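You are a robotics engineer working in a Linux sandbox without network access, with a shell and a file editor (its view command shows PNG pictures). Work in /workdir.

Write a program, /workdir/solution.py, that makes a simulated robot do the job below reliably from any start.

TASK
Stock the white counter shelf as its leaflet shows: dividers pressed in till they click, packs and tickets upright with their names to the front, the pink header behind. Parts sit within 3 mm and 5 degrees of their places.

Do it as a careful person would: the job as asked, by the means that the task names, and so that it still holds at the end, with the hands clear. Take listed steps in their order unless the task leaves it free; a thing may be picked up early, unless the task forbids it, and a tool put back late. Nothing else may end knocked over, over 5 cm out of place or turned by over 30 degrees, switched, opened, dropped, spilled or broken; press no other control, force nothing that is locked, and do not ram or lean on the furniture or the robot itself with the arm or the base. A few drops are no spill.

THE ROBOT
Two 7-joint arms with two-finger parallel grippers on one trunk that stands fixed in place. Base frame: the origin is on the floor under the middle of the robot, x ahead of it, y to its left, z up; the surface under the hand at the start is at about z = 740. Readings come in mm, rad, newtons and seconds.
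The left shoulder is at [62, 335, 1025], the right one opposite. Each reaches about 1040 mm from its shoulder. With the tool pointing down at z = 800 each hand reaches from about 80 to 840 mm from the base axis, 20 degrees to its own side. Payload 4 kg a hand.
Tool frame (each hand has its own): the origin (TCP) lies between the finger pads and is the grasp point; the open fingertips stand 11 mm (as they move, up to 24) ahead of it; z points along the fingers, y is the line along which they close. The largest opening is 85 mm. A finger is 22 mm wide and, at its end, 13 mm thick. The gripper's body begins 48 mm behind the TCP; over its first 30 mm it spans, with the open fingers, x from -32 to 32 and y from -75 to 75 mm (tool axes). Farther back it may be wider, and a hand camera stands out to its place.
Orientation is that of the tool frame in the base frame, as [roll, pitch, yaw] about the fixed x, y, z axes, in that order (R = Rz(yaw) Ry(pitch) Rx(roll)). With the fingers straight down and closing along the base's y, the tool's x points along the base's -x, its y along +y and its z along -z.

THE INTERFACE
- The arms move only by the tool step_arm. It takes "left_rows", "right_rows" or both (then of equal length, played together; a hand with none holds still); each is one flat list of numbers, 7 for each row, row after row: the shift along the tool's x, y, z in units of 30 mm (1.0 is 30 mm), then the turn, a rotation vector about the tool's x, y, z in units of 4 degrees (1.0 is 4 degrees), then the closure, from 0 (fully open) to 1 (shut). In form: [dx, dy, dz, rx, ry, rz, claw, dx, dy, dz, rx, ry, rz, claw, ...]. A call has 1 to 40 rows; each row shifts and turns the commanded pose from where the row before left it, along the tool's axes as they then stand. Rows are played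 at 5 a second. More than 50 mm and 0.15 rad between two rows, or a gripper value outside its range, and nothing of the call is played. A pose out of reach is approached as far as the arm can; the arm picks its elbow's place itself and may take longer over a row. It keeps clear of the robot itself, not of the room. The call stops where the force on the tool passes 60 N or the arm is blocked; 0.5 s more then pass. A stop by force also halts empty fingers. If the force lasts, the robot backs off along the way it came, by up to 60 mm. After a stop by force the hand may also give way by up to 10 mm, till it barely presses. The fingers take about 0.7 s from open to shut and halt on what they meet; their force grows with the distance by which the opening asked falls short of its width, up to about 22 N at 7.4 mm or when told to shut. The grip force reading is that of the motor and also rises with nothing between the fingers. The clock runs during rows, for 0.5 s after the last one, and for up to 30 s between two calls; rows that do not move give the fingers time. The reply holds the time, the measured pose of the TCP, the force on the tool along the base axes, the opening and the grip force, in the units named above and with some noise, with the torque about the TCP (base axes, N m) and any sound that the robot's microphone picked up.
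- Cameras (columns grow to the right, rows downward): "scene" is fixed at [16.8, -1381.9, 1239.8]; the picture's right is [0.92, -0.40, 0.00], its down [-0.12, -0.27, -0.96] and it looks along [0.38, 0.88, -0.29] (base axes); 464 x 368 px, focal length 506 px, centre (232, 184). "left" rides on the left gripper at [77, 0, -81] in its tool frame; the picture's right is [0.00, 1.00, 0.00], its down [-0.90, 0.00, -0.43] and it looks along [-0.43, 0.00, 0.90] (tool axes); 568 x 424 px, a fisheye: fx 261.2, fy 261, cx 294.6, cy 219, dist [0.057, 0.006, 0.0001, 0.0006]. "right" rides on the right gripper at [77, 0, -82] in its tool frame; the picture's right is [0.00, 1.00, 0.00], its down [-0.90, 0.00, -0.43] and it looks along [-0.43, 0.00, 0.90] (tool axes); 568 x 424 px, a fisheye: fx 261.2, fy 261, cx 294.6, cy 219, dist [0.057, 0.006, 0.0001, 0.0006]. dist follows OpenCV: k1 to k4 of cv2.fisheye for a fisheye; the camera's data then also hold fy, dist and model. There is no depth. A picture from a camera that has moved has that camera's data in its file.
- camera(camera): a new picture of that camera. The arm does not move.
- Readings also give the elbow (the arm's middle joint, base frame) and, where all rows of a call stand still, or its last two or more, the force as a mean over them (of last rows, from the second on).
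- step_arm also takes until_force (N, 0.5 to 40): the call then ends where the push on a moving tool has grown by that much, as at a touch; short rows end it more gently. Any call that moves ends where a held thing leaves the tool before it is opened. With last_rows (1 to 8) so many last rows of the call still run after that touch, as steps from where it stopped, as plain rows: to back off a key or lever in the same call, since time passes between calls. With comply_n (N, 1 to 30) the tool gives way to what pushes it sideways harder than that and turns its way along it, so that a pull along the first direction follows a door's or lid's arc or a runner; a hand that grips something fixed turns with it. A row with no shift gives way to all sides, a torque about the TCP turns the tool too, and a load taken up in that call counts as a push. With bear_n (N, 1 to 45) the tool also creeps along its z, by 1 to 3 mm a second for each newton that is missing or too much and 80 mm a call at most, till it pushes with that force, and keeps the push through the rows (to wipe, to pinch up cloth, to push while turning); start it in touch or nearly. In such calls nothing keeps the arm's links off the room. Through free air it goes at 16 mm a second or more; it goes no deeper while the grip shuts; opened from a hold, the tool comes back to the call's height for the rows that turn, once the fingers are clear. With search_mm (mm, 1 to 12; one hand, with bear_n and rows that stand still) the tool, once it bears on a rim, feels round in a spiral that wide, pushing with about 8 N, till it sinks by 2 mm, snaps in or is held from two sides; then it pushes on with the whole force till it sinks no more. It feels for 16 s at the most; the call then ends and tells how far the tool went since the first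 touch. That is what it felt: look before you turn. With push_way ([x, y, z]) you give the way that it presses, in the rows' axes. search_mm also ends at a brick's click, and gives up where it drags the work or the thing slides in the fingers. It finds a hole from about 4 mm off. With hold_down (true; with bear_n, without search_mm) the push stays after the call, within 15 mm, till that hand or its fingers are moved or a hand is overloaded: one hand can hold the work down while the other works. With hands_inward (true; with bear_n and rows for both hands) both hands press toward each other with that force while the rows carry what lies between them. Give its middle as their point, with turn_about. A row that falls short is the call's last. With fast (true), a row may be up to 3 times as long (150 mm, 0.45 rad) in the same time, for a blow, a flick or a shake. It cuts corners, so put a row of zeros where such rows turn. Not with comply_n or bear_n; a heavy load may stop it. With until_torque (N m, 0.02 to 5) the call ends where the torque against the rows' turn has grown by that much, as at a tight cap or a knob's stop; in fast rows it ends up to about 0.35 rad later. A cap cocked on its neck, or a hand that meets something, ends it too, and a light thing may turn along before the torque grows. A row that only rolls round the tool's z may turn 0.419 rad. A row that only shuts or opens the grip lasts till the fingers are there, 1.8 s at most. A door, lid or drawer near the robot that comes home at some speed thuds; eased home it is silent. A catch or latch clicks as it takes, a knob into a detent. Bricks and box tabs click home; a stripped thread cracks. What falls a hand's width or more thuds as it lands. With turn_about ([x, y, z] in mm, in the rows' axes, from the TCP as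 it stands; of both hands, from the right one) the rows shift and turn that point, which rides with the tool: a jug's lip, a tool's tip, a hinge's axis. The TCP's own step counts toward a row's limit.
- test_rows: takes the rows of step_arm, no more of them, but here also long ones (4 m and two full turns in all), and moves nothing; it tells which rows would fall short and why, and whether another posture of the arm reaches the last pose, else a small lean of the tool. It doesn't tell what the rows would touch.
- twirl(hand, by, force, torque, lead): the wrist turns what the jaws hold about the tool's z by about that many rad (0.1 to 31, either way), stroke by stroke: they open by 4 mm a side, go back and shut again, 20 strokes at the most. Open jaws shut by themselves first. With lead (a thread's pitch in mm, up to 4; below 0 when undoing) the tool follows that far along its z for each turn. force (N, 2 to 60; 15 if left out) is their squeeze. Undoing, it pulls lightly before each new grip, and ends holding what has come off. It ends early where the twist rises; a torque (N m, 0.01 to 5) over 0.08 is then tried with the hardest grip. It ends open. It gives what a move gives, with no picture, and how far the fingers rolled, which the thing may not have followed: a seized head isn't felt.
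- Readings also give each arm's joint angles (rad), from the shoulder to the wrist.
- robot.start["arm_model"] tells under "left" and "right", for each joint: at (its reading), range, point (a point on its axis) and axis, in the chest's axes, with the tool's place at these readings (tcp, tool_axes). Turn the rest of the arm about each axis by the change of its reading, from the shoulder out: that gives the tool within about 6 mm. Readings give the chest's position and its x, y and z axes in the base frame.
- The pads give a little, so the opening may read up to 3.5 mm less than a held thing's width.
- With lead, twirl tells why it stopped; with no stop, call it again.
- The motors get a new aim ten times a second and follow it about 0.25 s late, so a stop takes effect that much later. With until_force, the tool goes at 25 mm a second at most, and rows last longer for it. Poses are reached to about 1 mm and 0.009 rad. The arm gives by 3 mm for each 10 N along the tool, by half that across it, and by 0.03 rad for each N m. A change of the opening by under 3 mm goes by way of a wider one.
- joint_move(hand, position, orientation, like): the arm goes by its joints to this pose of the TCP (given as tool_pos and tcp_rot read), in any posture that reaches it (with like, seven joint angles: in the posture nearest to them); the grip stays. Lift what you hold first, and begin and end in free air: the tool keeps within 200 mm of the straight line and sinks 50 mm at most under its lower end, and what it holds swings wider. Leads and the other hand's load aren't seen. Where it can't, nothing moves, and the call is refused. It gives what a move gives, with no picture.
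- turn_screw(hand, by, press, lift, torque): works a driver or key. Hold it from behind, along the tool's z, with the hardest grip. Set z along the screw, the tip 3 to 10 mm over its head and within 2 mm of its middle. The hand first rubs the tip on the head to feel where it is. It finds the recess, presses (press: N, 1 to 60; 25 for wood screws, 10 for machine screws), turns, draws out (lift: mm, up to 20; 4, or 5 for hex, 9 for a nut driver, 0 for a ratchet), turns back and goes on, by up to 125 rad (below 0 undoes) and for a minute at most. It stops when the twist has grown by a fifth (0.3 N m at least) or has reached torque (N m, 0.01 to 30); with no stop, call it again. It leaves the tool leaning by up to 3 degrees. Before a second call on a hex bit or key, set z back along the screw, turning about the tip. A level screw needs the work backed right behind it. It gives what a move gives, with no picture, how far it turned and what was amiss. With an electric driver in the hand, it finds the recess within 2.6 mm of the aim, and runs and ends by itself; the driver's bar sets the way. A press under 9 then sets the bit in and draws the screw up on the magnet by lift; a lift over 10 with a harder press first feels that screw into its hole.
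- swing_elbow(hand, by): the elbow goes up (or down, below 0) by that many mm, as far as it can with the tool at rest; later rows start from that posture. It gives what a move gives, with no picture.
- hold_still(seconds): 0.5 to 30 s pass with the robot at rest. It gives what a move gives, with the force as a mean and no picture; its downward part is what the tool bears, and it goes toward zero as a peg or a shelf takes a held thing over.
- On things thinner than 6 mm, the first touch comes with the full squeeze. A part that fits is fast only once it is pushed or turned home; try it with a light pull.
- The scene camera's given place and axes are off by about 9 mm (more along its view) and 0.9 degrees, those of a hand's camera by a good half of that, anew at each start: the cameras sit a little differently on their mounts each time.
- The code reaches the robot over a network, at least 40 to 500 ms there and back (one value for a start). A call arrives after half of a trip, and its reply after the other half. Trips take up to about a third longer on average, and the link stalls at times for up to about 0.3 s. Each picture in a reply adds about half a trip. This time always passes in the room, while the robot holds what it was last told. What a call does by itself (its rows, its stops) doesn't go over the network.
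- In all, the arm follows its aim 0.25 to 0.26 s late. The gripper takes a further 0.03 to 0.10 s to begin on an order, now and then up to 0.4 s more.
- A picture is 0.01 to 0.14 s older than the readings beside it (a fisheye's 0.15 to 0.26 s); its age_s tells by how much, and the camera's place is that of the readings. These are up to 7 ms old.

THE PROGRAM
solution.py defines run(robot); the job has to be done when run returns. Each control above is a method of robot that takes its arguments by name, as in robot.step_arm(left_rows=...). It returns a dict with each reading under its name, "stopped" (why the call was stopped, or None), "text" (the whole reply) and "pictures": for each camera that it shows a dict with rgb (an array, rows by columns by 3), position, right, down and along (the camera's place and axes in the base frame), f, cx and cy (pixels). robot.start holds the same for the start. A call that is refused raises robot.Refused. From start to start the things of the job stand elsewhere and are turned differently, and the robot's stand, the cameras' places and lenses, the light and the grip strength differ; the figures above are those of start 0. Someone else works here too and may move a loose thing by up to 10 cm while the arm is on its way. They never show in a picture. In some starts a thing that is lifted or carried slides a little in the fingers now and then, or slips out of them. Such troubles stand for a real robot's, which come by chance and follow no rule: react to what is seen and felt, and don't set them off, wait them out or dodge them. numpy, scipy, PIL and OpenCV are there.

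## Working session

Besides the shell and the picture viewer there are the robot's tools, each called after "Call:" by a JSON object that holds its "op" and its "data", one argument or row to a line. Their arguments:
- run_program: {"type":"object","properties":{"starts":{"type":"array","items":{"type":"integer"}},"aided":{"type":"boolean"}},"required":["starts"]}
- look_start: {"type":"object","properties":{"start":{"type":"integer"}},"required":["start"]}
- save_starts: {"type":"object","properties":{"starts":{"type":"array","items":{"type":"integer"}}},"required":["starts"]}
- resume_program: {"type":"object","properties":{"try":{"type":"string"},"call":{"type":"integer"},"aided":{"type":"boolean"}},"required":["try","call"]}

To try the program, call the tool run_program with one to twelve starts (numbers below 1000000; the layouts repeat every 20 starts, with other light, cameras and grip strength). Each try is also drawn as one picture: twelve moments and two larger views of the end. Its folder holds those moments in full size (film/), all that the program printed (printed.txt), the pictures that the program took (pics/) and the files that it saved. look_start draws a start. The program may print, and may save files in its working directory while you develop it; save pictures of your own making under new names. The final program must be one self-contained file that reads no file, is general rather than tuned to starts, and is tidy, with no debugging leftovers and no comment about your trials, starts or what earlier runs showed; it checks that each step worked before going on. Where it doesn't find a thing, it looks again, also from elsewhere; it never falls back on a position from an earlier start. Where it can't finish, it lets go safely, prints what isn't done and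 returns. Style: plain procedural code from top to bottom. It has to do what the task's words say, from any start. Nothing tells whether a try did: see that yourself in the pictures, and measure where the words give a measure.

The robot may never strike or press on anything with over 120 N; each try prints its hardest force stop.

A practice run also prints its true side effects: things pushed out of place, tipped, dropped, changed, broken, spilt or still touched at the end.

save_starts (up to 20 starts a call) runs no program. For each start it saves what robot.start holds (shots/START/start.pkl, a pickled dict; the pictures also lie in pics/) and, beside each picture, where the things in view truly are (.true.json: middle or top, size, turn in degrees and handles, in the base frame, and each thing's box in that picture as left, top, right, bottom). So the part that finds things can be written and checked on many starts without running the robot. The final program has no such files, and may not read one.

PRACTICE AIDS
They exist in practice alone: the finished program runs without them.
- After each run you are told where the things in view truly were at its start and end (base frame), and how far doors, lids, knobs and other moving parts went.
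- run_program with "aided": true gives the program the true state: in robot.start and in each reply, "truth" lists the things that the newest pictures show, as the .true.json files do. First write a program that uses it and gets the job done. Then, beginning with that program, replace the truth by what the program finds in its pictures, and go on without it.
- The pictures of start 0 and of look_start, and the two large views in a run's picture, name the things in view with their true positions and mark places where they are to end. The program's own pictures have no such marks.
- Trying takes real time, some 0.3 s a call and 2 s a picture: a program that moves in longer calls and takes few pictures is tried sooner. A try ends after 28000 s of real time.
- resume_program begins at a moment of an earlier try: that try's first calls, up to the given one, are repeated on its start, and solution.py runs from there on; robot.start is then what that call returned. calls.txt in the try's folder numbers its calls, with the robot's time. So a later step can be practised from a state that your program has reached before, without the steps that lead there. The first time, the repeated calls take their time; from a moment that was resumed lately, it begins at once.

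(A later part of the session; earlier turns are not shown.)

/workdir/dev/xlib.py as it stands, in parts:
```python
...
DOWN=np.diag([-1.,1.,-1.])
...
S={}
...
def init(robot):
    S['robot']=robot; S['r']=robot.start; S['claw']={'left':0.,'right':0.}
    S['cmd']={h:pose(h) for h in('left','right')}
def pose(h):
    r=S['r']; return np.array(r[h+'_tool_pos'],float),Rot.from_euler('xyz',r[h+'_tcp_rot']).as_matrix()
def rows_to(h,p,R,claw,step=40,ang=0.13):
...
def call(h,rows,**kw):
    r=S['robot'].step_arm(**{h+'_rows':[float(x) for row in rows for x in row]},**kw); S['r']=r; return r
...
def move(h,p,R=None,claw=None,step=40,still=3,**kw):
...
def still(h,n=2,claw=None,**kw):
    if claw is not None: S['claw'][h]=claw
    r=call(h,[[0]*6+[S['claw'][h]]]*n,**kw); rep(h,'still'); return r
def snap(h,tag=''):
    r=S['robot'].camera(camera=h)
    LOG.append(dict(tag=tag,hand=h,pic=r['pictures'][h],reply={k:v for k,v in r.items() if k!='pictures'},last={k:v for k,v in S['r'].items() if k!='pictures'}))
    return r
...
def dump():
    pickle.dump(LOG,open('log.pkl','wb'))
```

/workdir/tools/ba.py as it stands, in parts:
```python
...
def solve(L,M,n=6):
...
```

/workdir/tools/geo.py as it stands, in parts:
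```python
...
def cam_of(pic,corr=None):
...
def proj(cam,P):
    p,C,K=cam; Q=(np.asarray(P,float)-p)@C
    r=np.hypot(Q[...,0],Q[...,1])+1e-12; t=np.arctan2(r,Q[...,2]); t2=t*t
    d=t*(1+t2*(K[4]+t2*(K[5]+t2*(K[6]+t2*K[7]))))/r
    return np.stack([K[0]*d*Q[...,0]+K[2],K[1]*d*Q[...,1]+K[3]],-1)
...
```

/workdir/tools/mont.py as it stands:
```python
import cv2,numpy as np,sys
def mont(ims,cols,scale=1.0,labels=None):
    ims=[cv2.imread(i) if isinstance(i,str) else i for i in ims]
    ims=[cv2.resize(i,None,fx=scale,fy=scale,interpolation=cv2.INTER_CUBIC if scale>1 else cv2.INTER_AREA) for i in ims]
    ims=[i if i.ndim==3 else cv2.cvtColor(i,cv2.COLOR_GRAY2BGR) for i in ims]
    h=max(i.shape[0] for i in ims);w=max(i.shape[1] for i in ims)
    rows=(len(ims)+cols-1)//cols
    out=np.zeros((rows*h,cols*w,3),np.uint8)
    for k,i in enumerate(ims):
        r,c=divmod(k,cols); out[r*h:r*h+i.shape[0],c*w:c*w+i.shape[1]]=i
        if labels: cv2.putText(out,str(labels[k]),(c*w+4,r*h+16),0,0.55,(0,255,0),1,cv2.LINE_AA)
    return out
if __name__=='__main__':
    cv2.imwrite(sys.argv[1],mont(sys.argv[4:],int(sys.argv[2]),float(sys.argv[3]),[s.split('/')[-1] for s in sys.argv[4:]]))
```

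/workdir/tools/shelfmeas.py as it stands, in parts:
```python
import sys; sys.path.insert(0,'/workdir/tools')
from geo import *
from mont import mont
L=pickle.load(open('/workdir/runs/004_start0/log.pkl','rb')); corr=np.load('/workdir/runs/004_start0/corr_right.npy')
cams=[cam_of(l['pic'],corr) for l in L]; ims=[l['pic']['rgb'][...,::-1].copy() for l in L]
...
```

View /workdir/view/a.png

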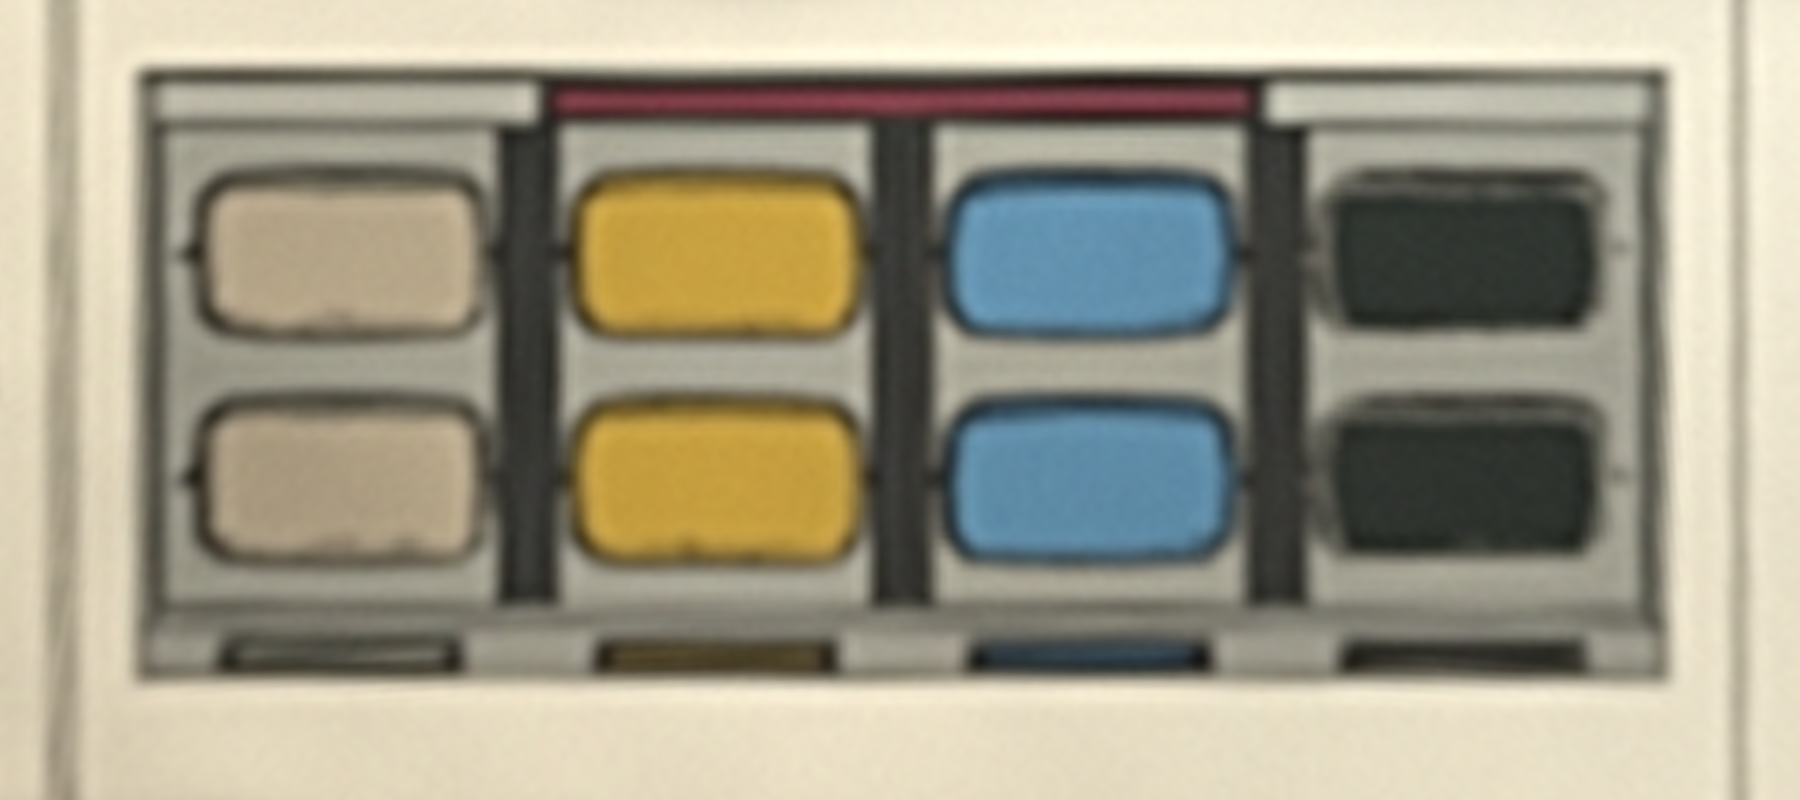

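```bash
cd /workdir; cat > tools/shelffit.py <<'E'
import sys; sys.path.insert(0,'/workdir/tools')
from geo import *
from mont import mont
from scipy.optimize import least_squares
P0=dict(pitch=96,g=7,floor=19,v0=-60,v1=65,fw=4,fz=28,W=196,sw=4,sz=59,bz=75,back=78,hz=91,hw=94,hv0=66,hv1=77.5,hs=91.5,hs0=69,hs1=74.5,pz=22,pw=31.5,pv0=-77,pv1=-68,ps=29,ps0=-74.8,ps1=-70.2,lz=10,front=-78,sv=-64)
def model(q):
    B=[];E=[]
    def edge(a,b,d,name): E.append((np.array(a,float),np.array(b,float),np.array(d,float),name))
    def rect(u0,u1,v0,v1,z,s,name,which='lrfb'):
        if 'l' in which: edge((u0,v0,z),(u0,v1,z),(s,0,0),name+'l')
        if 'r' in which: edge((u1,v0,z),(u1,v1,z),(-s,0,0),name+'r')
        if 'f' in which: edge((u0,v0,z),(u1,v0,z),(0,s,0),name+'f')
        if 'b' in which: edge((u0,v1,z),(u1,v1,z),(0,-s,0),name+'b')
    W=q['W']
    B+=[(-W,W,q['front'],q['back'],0,q['lz']),(-W,W,q['v0']-q['fw'],q['v0'],0,q['fz']),(-W,W,q['v1'],q['back'],0,q['bz']),(-q['hw'],q['hw'],q['hv0'],q['hv1'],0,q['hz']),(-W,W,q['v0'],q['v1'],0,q['floor'])]
    for k in(-1,0,1): rect(k*q['pitch']-q['g'],k*q['pitch']+q['g'],q['v0']+5,q['v1']-5,q['floor'],-1,'groove','lr')
    rect(-W+8,W-8,q['v0']-q['fw'],q['v0'],q['fz'],1,'fwall','fb')
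    rect(-W,W,q['front'],-66,q['lz'],1,'ledge','lrf')
    for s in(-1,1):
        a,b=sorted((s*W,s*(W-q['sw'])));B.append((a,b,q['sv'],q['v1'],0,q['sz'])); rect(a,b,q['sv'],q['v1']-3,q['sz'],1,'side','lr')
        a,b=sorted((s*W,s*(q['hw']+4)));rect(a,b,q['v1'],q['back'],q['bz'],1,'bwall','fb'+('l' if s<0 else 'r'))
        edge((s*W,q['sv'],q['fz']+3),(s*W,q['sv'],q['sz']),(0,1,0),'sidev')
    rect(-q['hw'],q['hw'],q['hv0'],q['hv1'],q['hz'],1,'hp');rect(-q['hs'],q['hs'],q['hs0'],q['hs1'],q['hz'],-1,'hs')
    for k in(-1.5,-.5,.5,1.5):
        c=k*q['pitch'];B.append((c-q['pw'],c+q['pw'],q['pv0'],q['pv1'],0,q['pz']))
        rect(c-q['pw'],c+q['pw'],q['pv0'],q['pv1'],q['pz'],1,'pk');rect(c-q['ps'],c+q['ps'],q['ps0'],q['ps1'],q['pz'],-1,'ps')
    return np.array(B,float),E
def samples(q,counts=None):
    B,E=model(q);P=[];T=[];D=[];N=[];cn=[]
    for i,(a,b,d,name) in enumerate(E):
        n=counts[i] if counts else max(2,int(np.linalg.norm(b-a)/6));cn.append(n)
        t=(np.arange(n)+1)/(n+1);P.append(a+t[:,None]*(b-a));T+=[(b-a)/np.linalg.norm(b-a)]*n;D+=[d]*n;N+=[name]*n
    return B,np.concatenate(P),np.array(T),np.array(D),np.array(N),cn
def hidden(P,eye,B):
    d=eye-P;d[d==0]=1e-9;lo=(B[:,0::2][None]+.25-P[:,None])/d[:,None];hi=(B[:,1::2][None]-.25-P[:,None])/d[:,None]
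    t0=np.minimum(lo,hi).max(2);t1=np.maximum(lo,hi).min(2)
    return ((t1>np.maximum(t0,0))&(t0<1)).any(1)
def world(x,P): return P@Rot.from_euler('z',x[3],degrees=True).as_matrix().T+x[:3]
def find(g,mask,cam,x,q,cn,R):
    B,P,T,D,N,_=samples(q,cn)
    Rm=Rot.from_euler('z',x[3],degrees=True).as_matrix()
    ok=~hidden(P,(cam[0]-x[:3])@Rm,B)
    uv=proj(cam,world(x,P));t=proj(cam,world(x,P+T))-uv;t/=np.linalg.norm(t,axis=1)[:,None];n=t[:,::-1]*[1,-1]
    s=((proj(cam,world(x,P+D))-uv)*n).sum(1);n*=np.sign(s)[:,None];ok&=abs(s)>0.3
    o=np.arange(-R-.5,R+.51,.25);S=(uv[:,None]+o[None,:,None]*n[:,None]).astype(np.float32)
    pr=sum(cv2.remap(g,(S+k*t[:,None]).astype(np.float32),None,cv2.INTER_CUBIC) for k in(-1,0,1))/3
    ok&=cv2.remap(mask,S,None,cv2.INTER_NEAREST).all(1)
    gr=pr[:,4:]-pr[:,:-4];o=o[2:-2];k=gr.argmax(1);ok&=(k>0)&(k<len(o)-1);k=k.clip(1,len(o)-2);i=np.arange(len(k))
    a,b,c=gr[i,k-1],gr[i,k],gr[i,k+1];off=o[k]+.25*.5*(a-c)/(a-2*b+c-1e-9);ok&=b>5
    return np.flatnonzero(ok),(uv+off[:,None]*n)[ok],n[ok],N[ok]
if __name__=='__main__':
    L=pickle.load(open('/workdir/runs/004_start0/log.pkl','rb')); corr=np.load('/workdir/runs/004_start0/corr_right.npy')
    G=np.array([l['pic']['rgb'].mean(2) for l in L]);mask=cv2.erode((np.percentile(G,80,axis=0)>85).astype(np.uint8),np.ones((9,9),np.uint8))
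    L=[L[i] for i in list(range(1,28))]
    g=[l['pic']['rgb'][...,2].astype(np.float32) for l in L]
    q=dict(P0);x=np.array([503.8,-153,740,-93.]);cn=samples(q)[-1];keys=[k for k in q if k not in('front',)]
    for it,(R,free,nc) in enumerate([(4,0,6),(3,1,6),(2,1,6),(1.5,1,6),(1.5,1,6),(1.5,1,10)]):
        corr=np.r_[corr,np.zeros(nc-len(corr))]
        F=[find(g[i],mask,cam_of(l['pic'],corr),x,q,cn,R) for i,l in enumerate(L)]
        def unpack(z):
            qq=dict(q)
            if free: qq.update(zip(keys,z[3+nc:]))
            return np.array([z[0],z[1],740,z[2]]),z[3:3+nc],qq
        def res(z,split=False):
            xx,cc,qq=unpack(z);W=world(xx,samples(qq,cn)[1])
            r=[((proj(cam_of(l['pic'],cc),W[f[0]])-f[1])*f[2]).sum(1) for l,f in zip(L,F)]
            return r if split else np.concatenate(r)
        z=np.r_[x[[0,1,3]],corr,[q[k] for k in keys] if free else []]
        s=least_squares(res,z,loss='cauchy',f_scale=0.3,x_scale='jac',max_nfev=15);x,corr,q=unpack(s.x);r=res(s.x)
        print(len(r),'med',np.median(abs(r)).round(3),x.round(2),corr.round(4))
        if it>=4: print({k:round(float(v),2) for k,v in q.items()})
        if it==4:
            np.save('/workdir/view/corr0.npy',corr);pickle.dump((x,q),open('/workdir/view/shelf0.pkl','wb'))
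            N=np.concatenate([f[3] for f in F]);print({str(n):(int((N==n).sum()),round(float(np.median(r[N==n])),2),round(float(np.median(abs(r[N==n]))),2)) for n in sorted(set(N))})
            print([round(float(np.median(abs(a))),2) for a in res(s.x,True)])
    out=[]
    for i in(1,7,20,26):
        im=cv2.resize(L[i]['pic']['rgb'][...,::-1],None,fx=1.7,fy=1.7,interpolation=cv2.INTER_CUBIC)
        for p in proj(cam_of(L[i]['pic'],corr),world(x,samples(q,cn)[1]))[F[i][0]]: cv2.circle(im,tuple(np.round(((p+.5)*1.7-.5)*16).astype(int)),14,(0,0,255),-1,cv2.LINE_AA,4)
        out.append(im)
    cv2.imwrite('/workdir/view/a.png',mont(out,2))
E
time python3 tools/shelffit.py
```

```text
12299 med 0.583 [ 504.32 -151.59  740.    -93.17] [-1.1461e+00  5.0580e-01 -2.6785e+00 -4.1000e-03 -1.5000e-03  8.0000e-04]
11888 med 0.532 [ 504.32 -151.59  740.    -93.17] [-1.1461e+00  5.0580e-01 -2.6785e+00 -4.1000e-03 -1.5000e-03  8.0000e-04]
10908 med 0.463 [ 504.32 -151.59  740.    -93.17] [-1.1461e+00  5.0580e-01 -2.6785e+00 -4.1000e-03 -1.5000e-03  8.0000e-04]
9945 med 0.412 [ 504.32 -151.59  740.    -93.17] [-1.1461e+00  5.0580e-01 -2.6785e+00 -4.1000e-03 -1.5000e-03  8.0000e-04]
9945 med 0.412 [ 504.32 -151.59  740.    -93.17] [-1.1461e+00  5.0580e-01 -2.6785e+00 -4.1000e-03 -1.5000e-03  8.0000e-04]
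{'pitch': 96.0, 'g': 7.0, 'floor': 19.0, 'v0': -60.0, 'v1': 65.0, 'fw': 4.0, 'fz': 28.0, 'W': 196.0, 'sw': 4.0, 'sz': 59.0, 'bz': 75.0, 'back': 78.0, 'hz': 91.0, 'hw': 94.0, 'hv0': 66.0, 'hv1': 77.5, 'hs': 91.5, 'hs0': 69.0, 'hs1': 74.5, 'pz': 22.0, 'pw': 31.5, 'pv0': -77.0, 'pv1': -68.0, 'ps': 29.0, 'ps0': -74.8, 'ps1': -70.2, 'lz': 10.0, 'front': -78.0, 'sv': -64.0}
{'bwallb': (46, -1.15, 1.16), 'bwallf': (294, 0.33, 0.35), 'bwalll': (4, -1.16, 1.16), 'bwallr': (1, -1.25, 1.25), 'fwallb': (1178, 0.17, 0.27), 'fwallf': (1124, -0.26, 0.37), 'groovel': (1011, -0.12, 0.46), 'groover': (1119, -0.24, 0.56), 'hpb': (156, -0.9, 0.92), 'hpf': (7, 1.36, 1.36), 'hpl': (22, -0.2, 0.36), 'hpr': (22, -0.33, 0.44), 'hsb': (71, 1.27, 1.27), 'hsf': (38, -1.12, 1.12), 'hsl': (25, 0.35, 0.43), 'hsr': (27, 0.71, 0.71), 'ledgef': (782, 0.17, 0.36), 'ledgel': (17, 0.18, 0.2), 'ledger': (33, 0.19, 0.2), 'pkb': (618, 0.44, 0.47), 'pkf': (672, 0.37, 0.4), 'pkl': (148, 0.15, 0.25), 'pkr': (155, -0.14, 0.3), 'psb': (441, 0.21, 0.36), 'psf': (630, 0.48, 0.48), 'psl': (148, 0.05, 0.32), 'psr': (156, 0.41, 0.42), 'sidel': (469, 0.05, 0.27), 'sider': (476, 0.47, 0.63), 'sidev': (55, 0.04, 0.41)}
[0.34, 0.49, 0.37, 0.37, 0.35, 0.35, 0.37, 0.43, 0.38, 0.29, 0.49, 0.43, 0.44, 0.48, 0.3, 0.22, 0.42, 0.2, 0.63, 0.58, 0.46, 0.52, 0.35, 0.5, 0.52, 0.34, 0.51]
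9945 med 0.412 [ 504.32 -151.59  740.    -93.17] [-1.1461e+00  5.0580e-01 -2.6785e+00 -4.1000e-03 -1.5000e-03  8.0000e-04
  0.0000e+00  0.0000e+00  0.0000e+00  0.0000e+00]
{'pitch': 96.0, 'g': 7.0, 'floor': 19.0, 'v0': -60.0, 'v1': 65.0, 'fw': 4.0, 'fz': 28.0, 'W': 196.0, 'sw': 4.0, 'sz': 59.0, 'bz': 75.0, 'back': 78.0, 'hz': 91.0, 'hw': 94.0, 'hv0': 66.0, 'hv1': 77.5, 'hs': 91.5, 'hs0': 69.0, 'hs1': 74.5, 'pz': 22.0, 'pw': 31.5, 'pv0': -77.0, 'pv1': -68.0, 'ps': 29.0, 'ps0': -74.8, 'ps1': -70.2, 'lz': 10.0, 'front': -78.0, 'sv': -64.0}
real	0m9.297s
user	0m10.840s
sys	0m0.636s
```

```bash
cd /workdir; python3 - <<'E'
s=open('tools/shelffit.py').read()
s=s.replace("s=least_squares(res,z,loss='cauchy',f_scale=0.3,x_scale='jac',max_nfev=15);x,corr,q=unpack(s.x);r=res(s.x)",
"""for _ in range(6):
            r=res(z);J=np.array([(res(z+d*1e-4)-r)/1e-4 for d in np.eye(len(z))]).T;w=1/(1+(r/0.4)**2)
            z=z-np.linalg.solve(J.T@(J*w[:,None])+np.eye(len(z))*0.5,J.T@(w*r))
        x,corr,q=unpack(z);r=res(z)""").replace("res(s.x,True)","res(z,True)").replace("(1.5,1,6),(1.5,1,10)","(2,1,6),(2,1,10)")
open('tools/shelffit.py','w').write(s)
E
time python3 tools/shelffit.py
```

```text
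12299 med 0.654 [ 504.18 -151.7   740.    -93.19] [-9.4840e-01  6.2450e-01 -3.0628e+00 -3.8000e-03 -2.1000e-03  1.0000e-03]
12132 med 0.275 [ 504.24 -151.5   740.    -93.12] [-1.2500e+00  9.1150e-01 -3.2106e+00 -3.6000e-03 -8.0000e-04  3.0000e-04]
12412 med 0.261 [ 504.24 -151.48  740.    -93.12] [-1.2786e+00  7.0350e-01 -2.7985e+00 -3.7000e-03 -7.0000e-04  3.0000e-04]
12159 med 0.25 [ 504.22 -151.47  740.    -93.12] [-1.2594e+00  6.3300e-01 -2.7159e+00 -3.8000e-03 -8.0000e-04  3.0000e-04]
12402 med 0.259 [ 504.23 -151.47  740.    -93.12] [-1.2644e+00  6.7690e-01 -2.7459e+00 -3.7000e-03 -8.0000e-04  3.0000e-04]
{'pitch': 95.92, 'g': 7.34, 'floor': 20.05, 'v0': -59.75, 'v1': 65.04, 'fw': 3.92, 'fz': 27.72, 'W': 196.08, 'sw': 4.39, 'sz': 59.77, 'bz': 74.6, 'back': 76.3, 'hz': 90.81, 'hw': 93.65, 'hv0': 64.85, 'hv1': 75.94, 'hs': 91.19, 'hs0': 67.32, 'hs1': 73.59, 'pz': 22.07, 'pw': 31.44, 'pv0': -77.26, 'pv1': -67.51, 'ps': 28.84, 'ps0': -74.22, 'ps1': -70.52, 'lz': 10.19, 'front': -78.0, 'sv': -63.87}
{'bwallb': (412, 0.03, 0.14), 'bwallf': (349, 0.08, 0.23), 'bwalll': (6, -0.82, 0.82), 'bwallr': (9, -1.63, 1.63), 'fwallb': (1196, 0.01, 0.21), 'fwallf': (1138, 0.02, 0.25), 'groovel': (1063, 0.07, 0.31), 'groover': (1144, 0.04, 0.26), 'hpb': (516, 0.09, 0.24), 'hpf': (369, 0.13, 0.34), 'hpl': (21, 0.24, 0.33), 'hpr': (31, 0.22, 0.4), 'hsb': (480, 0.09, 0.27), 'hsf': (509, 0.07, 0.24), 'hsl': (24, 0.13, 0.35), 'hsr': (32, -0.03, 0.29), 'ledgef': (763, 0.01, 0.32), 'ledgel': (20, 0.11, 0.21), 'ledger': (37, 0.08, 0.16), 'pkb': (627, -0.02, 0.26), 'pkf': (730, 0.07, 0.28), 'pkl': (148, 0.13, 0.24), 'pkr': (156, 0.05, 0.26), 'psb': (598, 0.0, 0.59), 'psf': (697, 0.01, 0.25), 'psl': (150, 0.05, 0.29), 'psr': (157, 0.18, 0.33), 'sidel': (485, 0.08, 0.19), 'sider': (480, 0.09, 0.23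), 'sidev': (55, 0.11, 0.41)}
[0.23, 0.26, 0.24, 0.19, 0.28, 0.21, 0.17, 0.22, 0.18, 0.25, 0.29, 0.4, 0.28, 0.31, 0.24, 0.25, 0.18, 0.32, 0.29, 0.33, 0.33, 0.42, 0.31, 0.3, 0.27, 0.23, 0.27]
12423 med 0.258 [ 504.26 -151.49  740.    -93.12] [-1.4610e+00  5.8230e-01 -2.7694e+00 -2.0000e-03 -3.8000e-03  1.0000e-04
  9.0000e-04 -1.0443e+00 -5.5170e-01 -1.1000e-03]
{'pitch': 95.91, 'g': 7.33, 'floor': 19.99, 'v0': -59.77, 'v1': 64.95, 'fw': 3.91, 'fz': 27.71, 'W': 196.02, 'sw': 4.38, 'sz': 59.81, 'bz': 74.67, 'back': 76.23, 'hz': 90.73, 'hw': 93.7, 'hv0': 64.81, 'hv1': 75.92, 'hs': 91.25, 'hs0': 67.29, 'hs1': 73.58, 'pz': 22.06, 'pw': 31.44, 'pv0': -77.26, 'pv1': -67.52, 'ps': 28.84, 'ps0': -74.23, 'ps1': -70.55, 'lz': 10.2, 'front': -78.0, 'sv': -63.89}
real	0m16.108s
user	0m19.118s
sys	0m0.407s
```

View /workdir/view/a.png

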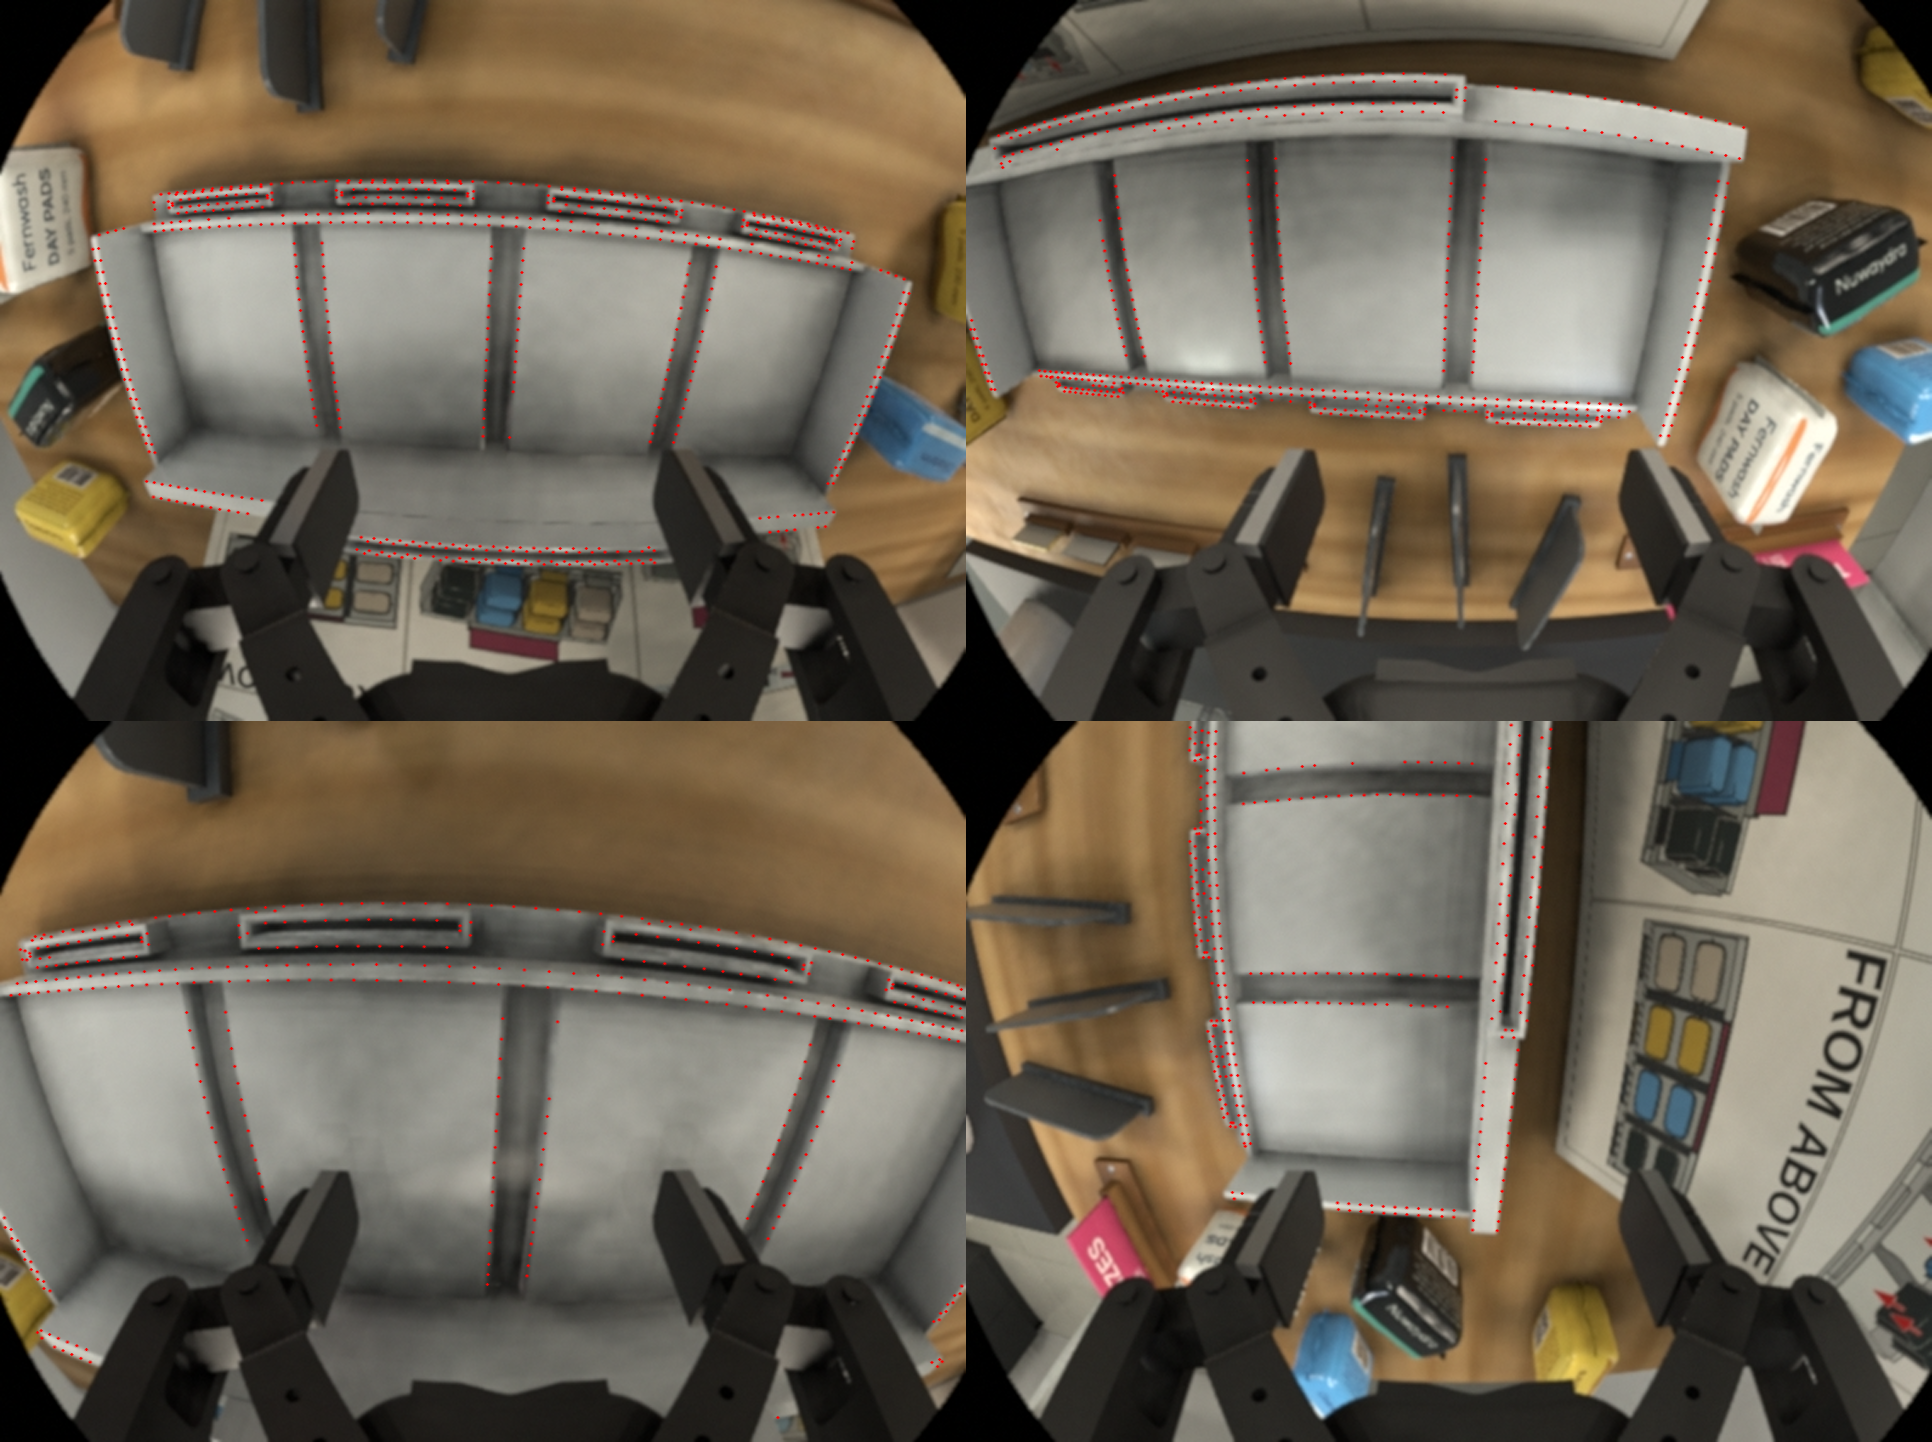

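```bash
cd /workdir; cat > dev/x3.py <<'E'
def run(robot):
    init(robot)
    h='right'
    def m(d,still=0,step=40,**kw):
        p=S['cmd'][h][0]+d;R=S['cmd'][h][1]
        rows=rows_to(h,p,R,0,step)+[[0]*7]*still
        r=call(h,rows,**kw);S['cmd'][h]=(p,R)
        print(d,step,kw,'err',(pose(h)[0]-p).round(1),np.degrees(Rot.from_matrix(pose(h)[1]@R.T).as_rotvec()).round(2),r['t'],r['right_ft_force'])
    move(h,[450,-200,950],DOWN)
    for k in range(3): m([0,0,-1])
    for k in range(4): m([0,0,-4])
    for k in range(4): m([0,0,-10])
    for k in range(4): m([0,0,-10*-1])
    for k in range(2): m([0,0,-40]);m([0,0,40])
    for k in range(2): m([0,0,-40],step=4);m([0,0,40],step=4)
    for k in range(2): m([0,0,-20],step=4,until_force=5);m([0,0,20],step=4,until_force=5)
    for k in range(2): m([2,0,0]);m([0,2,0]);m([-2,0,0]);m([0,-2,0])
    for k in range(2): m([.5,0,0]);m([0,.5,0])
    for k in range(2): m([0,0,0],still=4)
    for c in (0.2,0.4,0.45,0.5,0.8,0.9,1.0,0.85):
        r=still(h,1,claw=c); snap(h,'claw')
    dump()
E
cat dev/xlib.py dev/x3.py > solution.py
```

```text
(no output)
```

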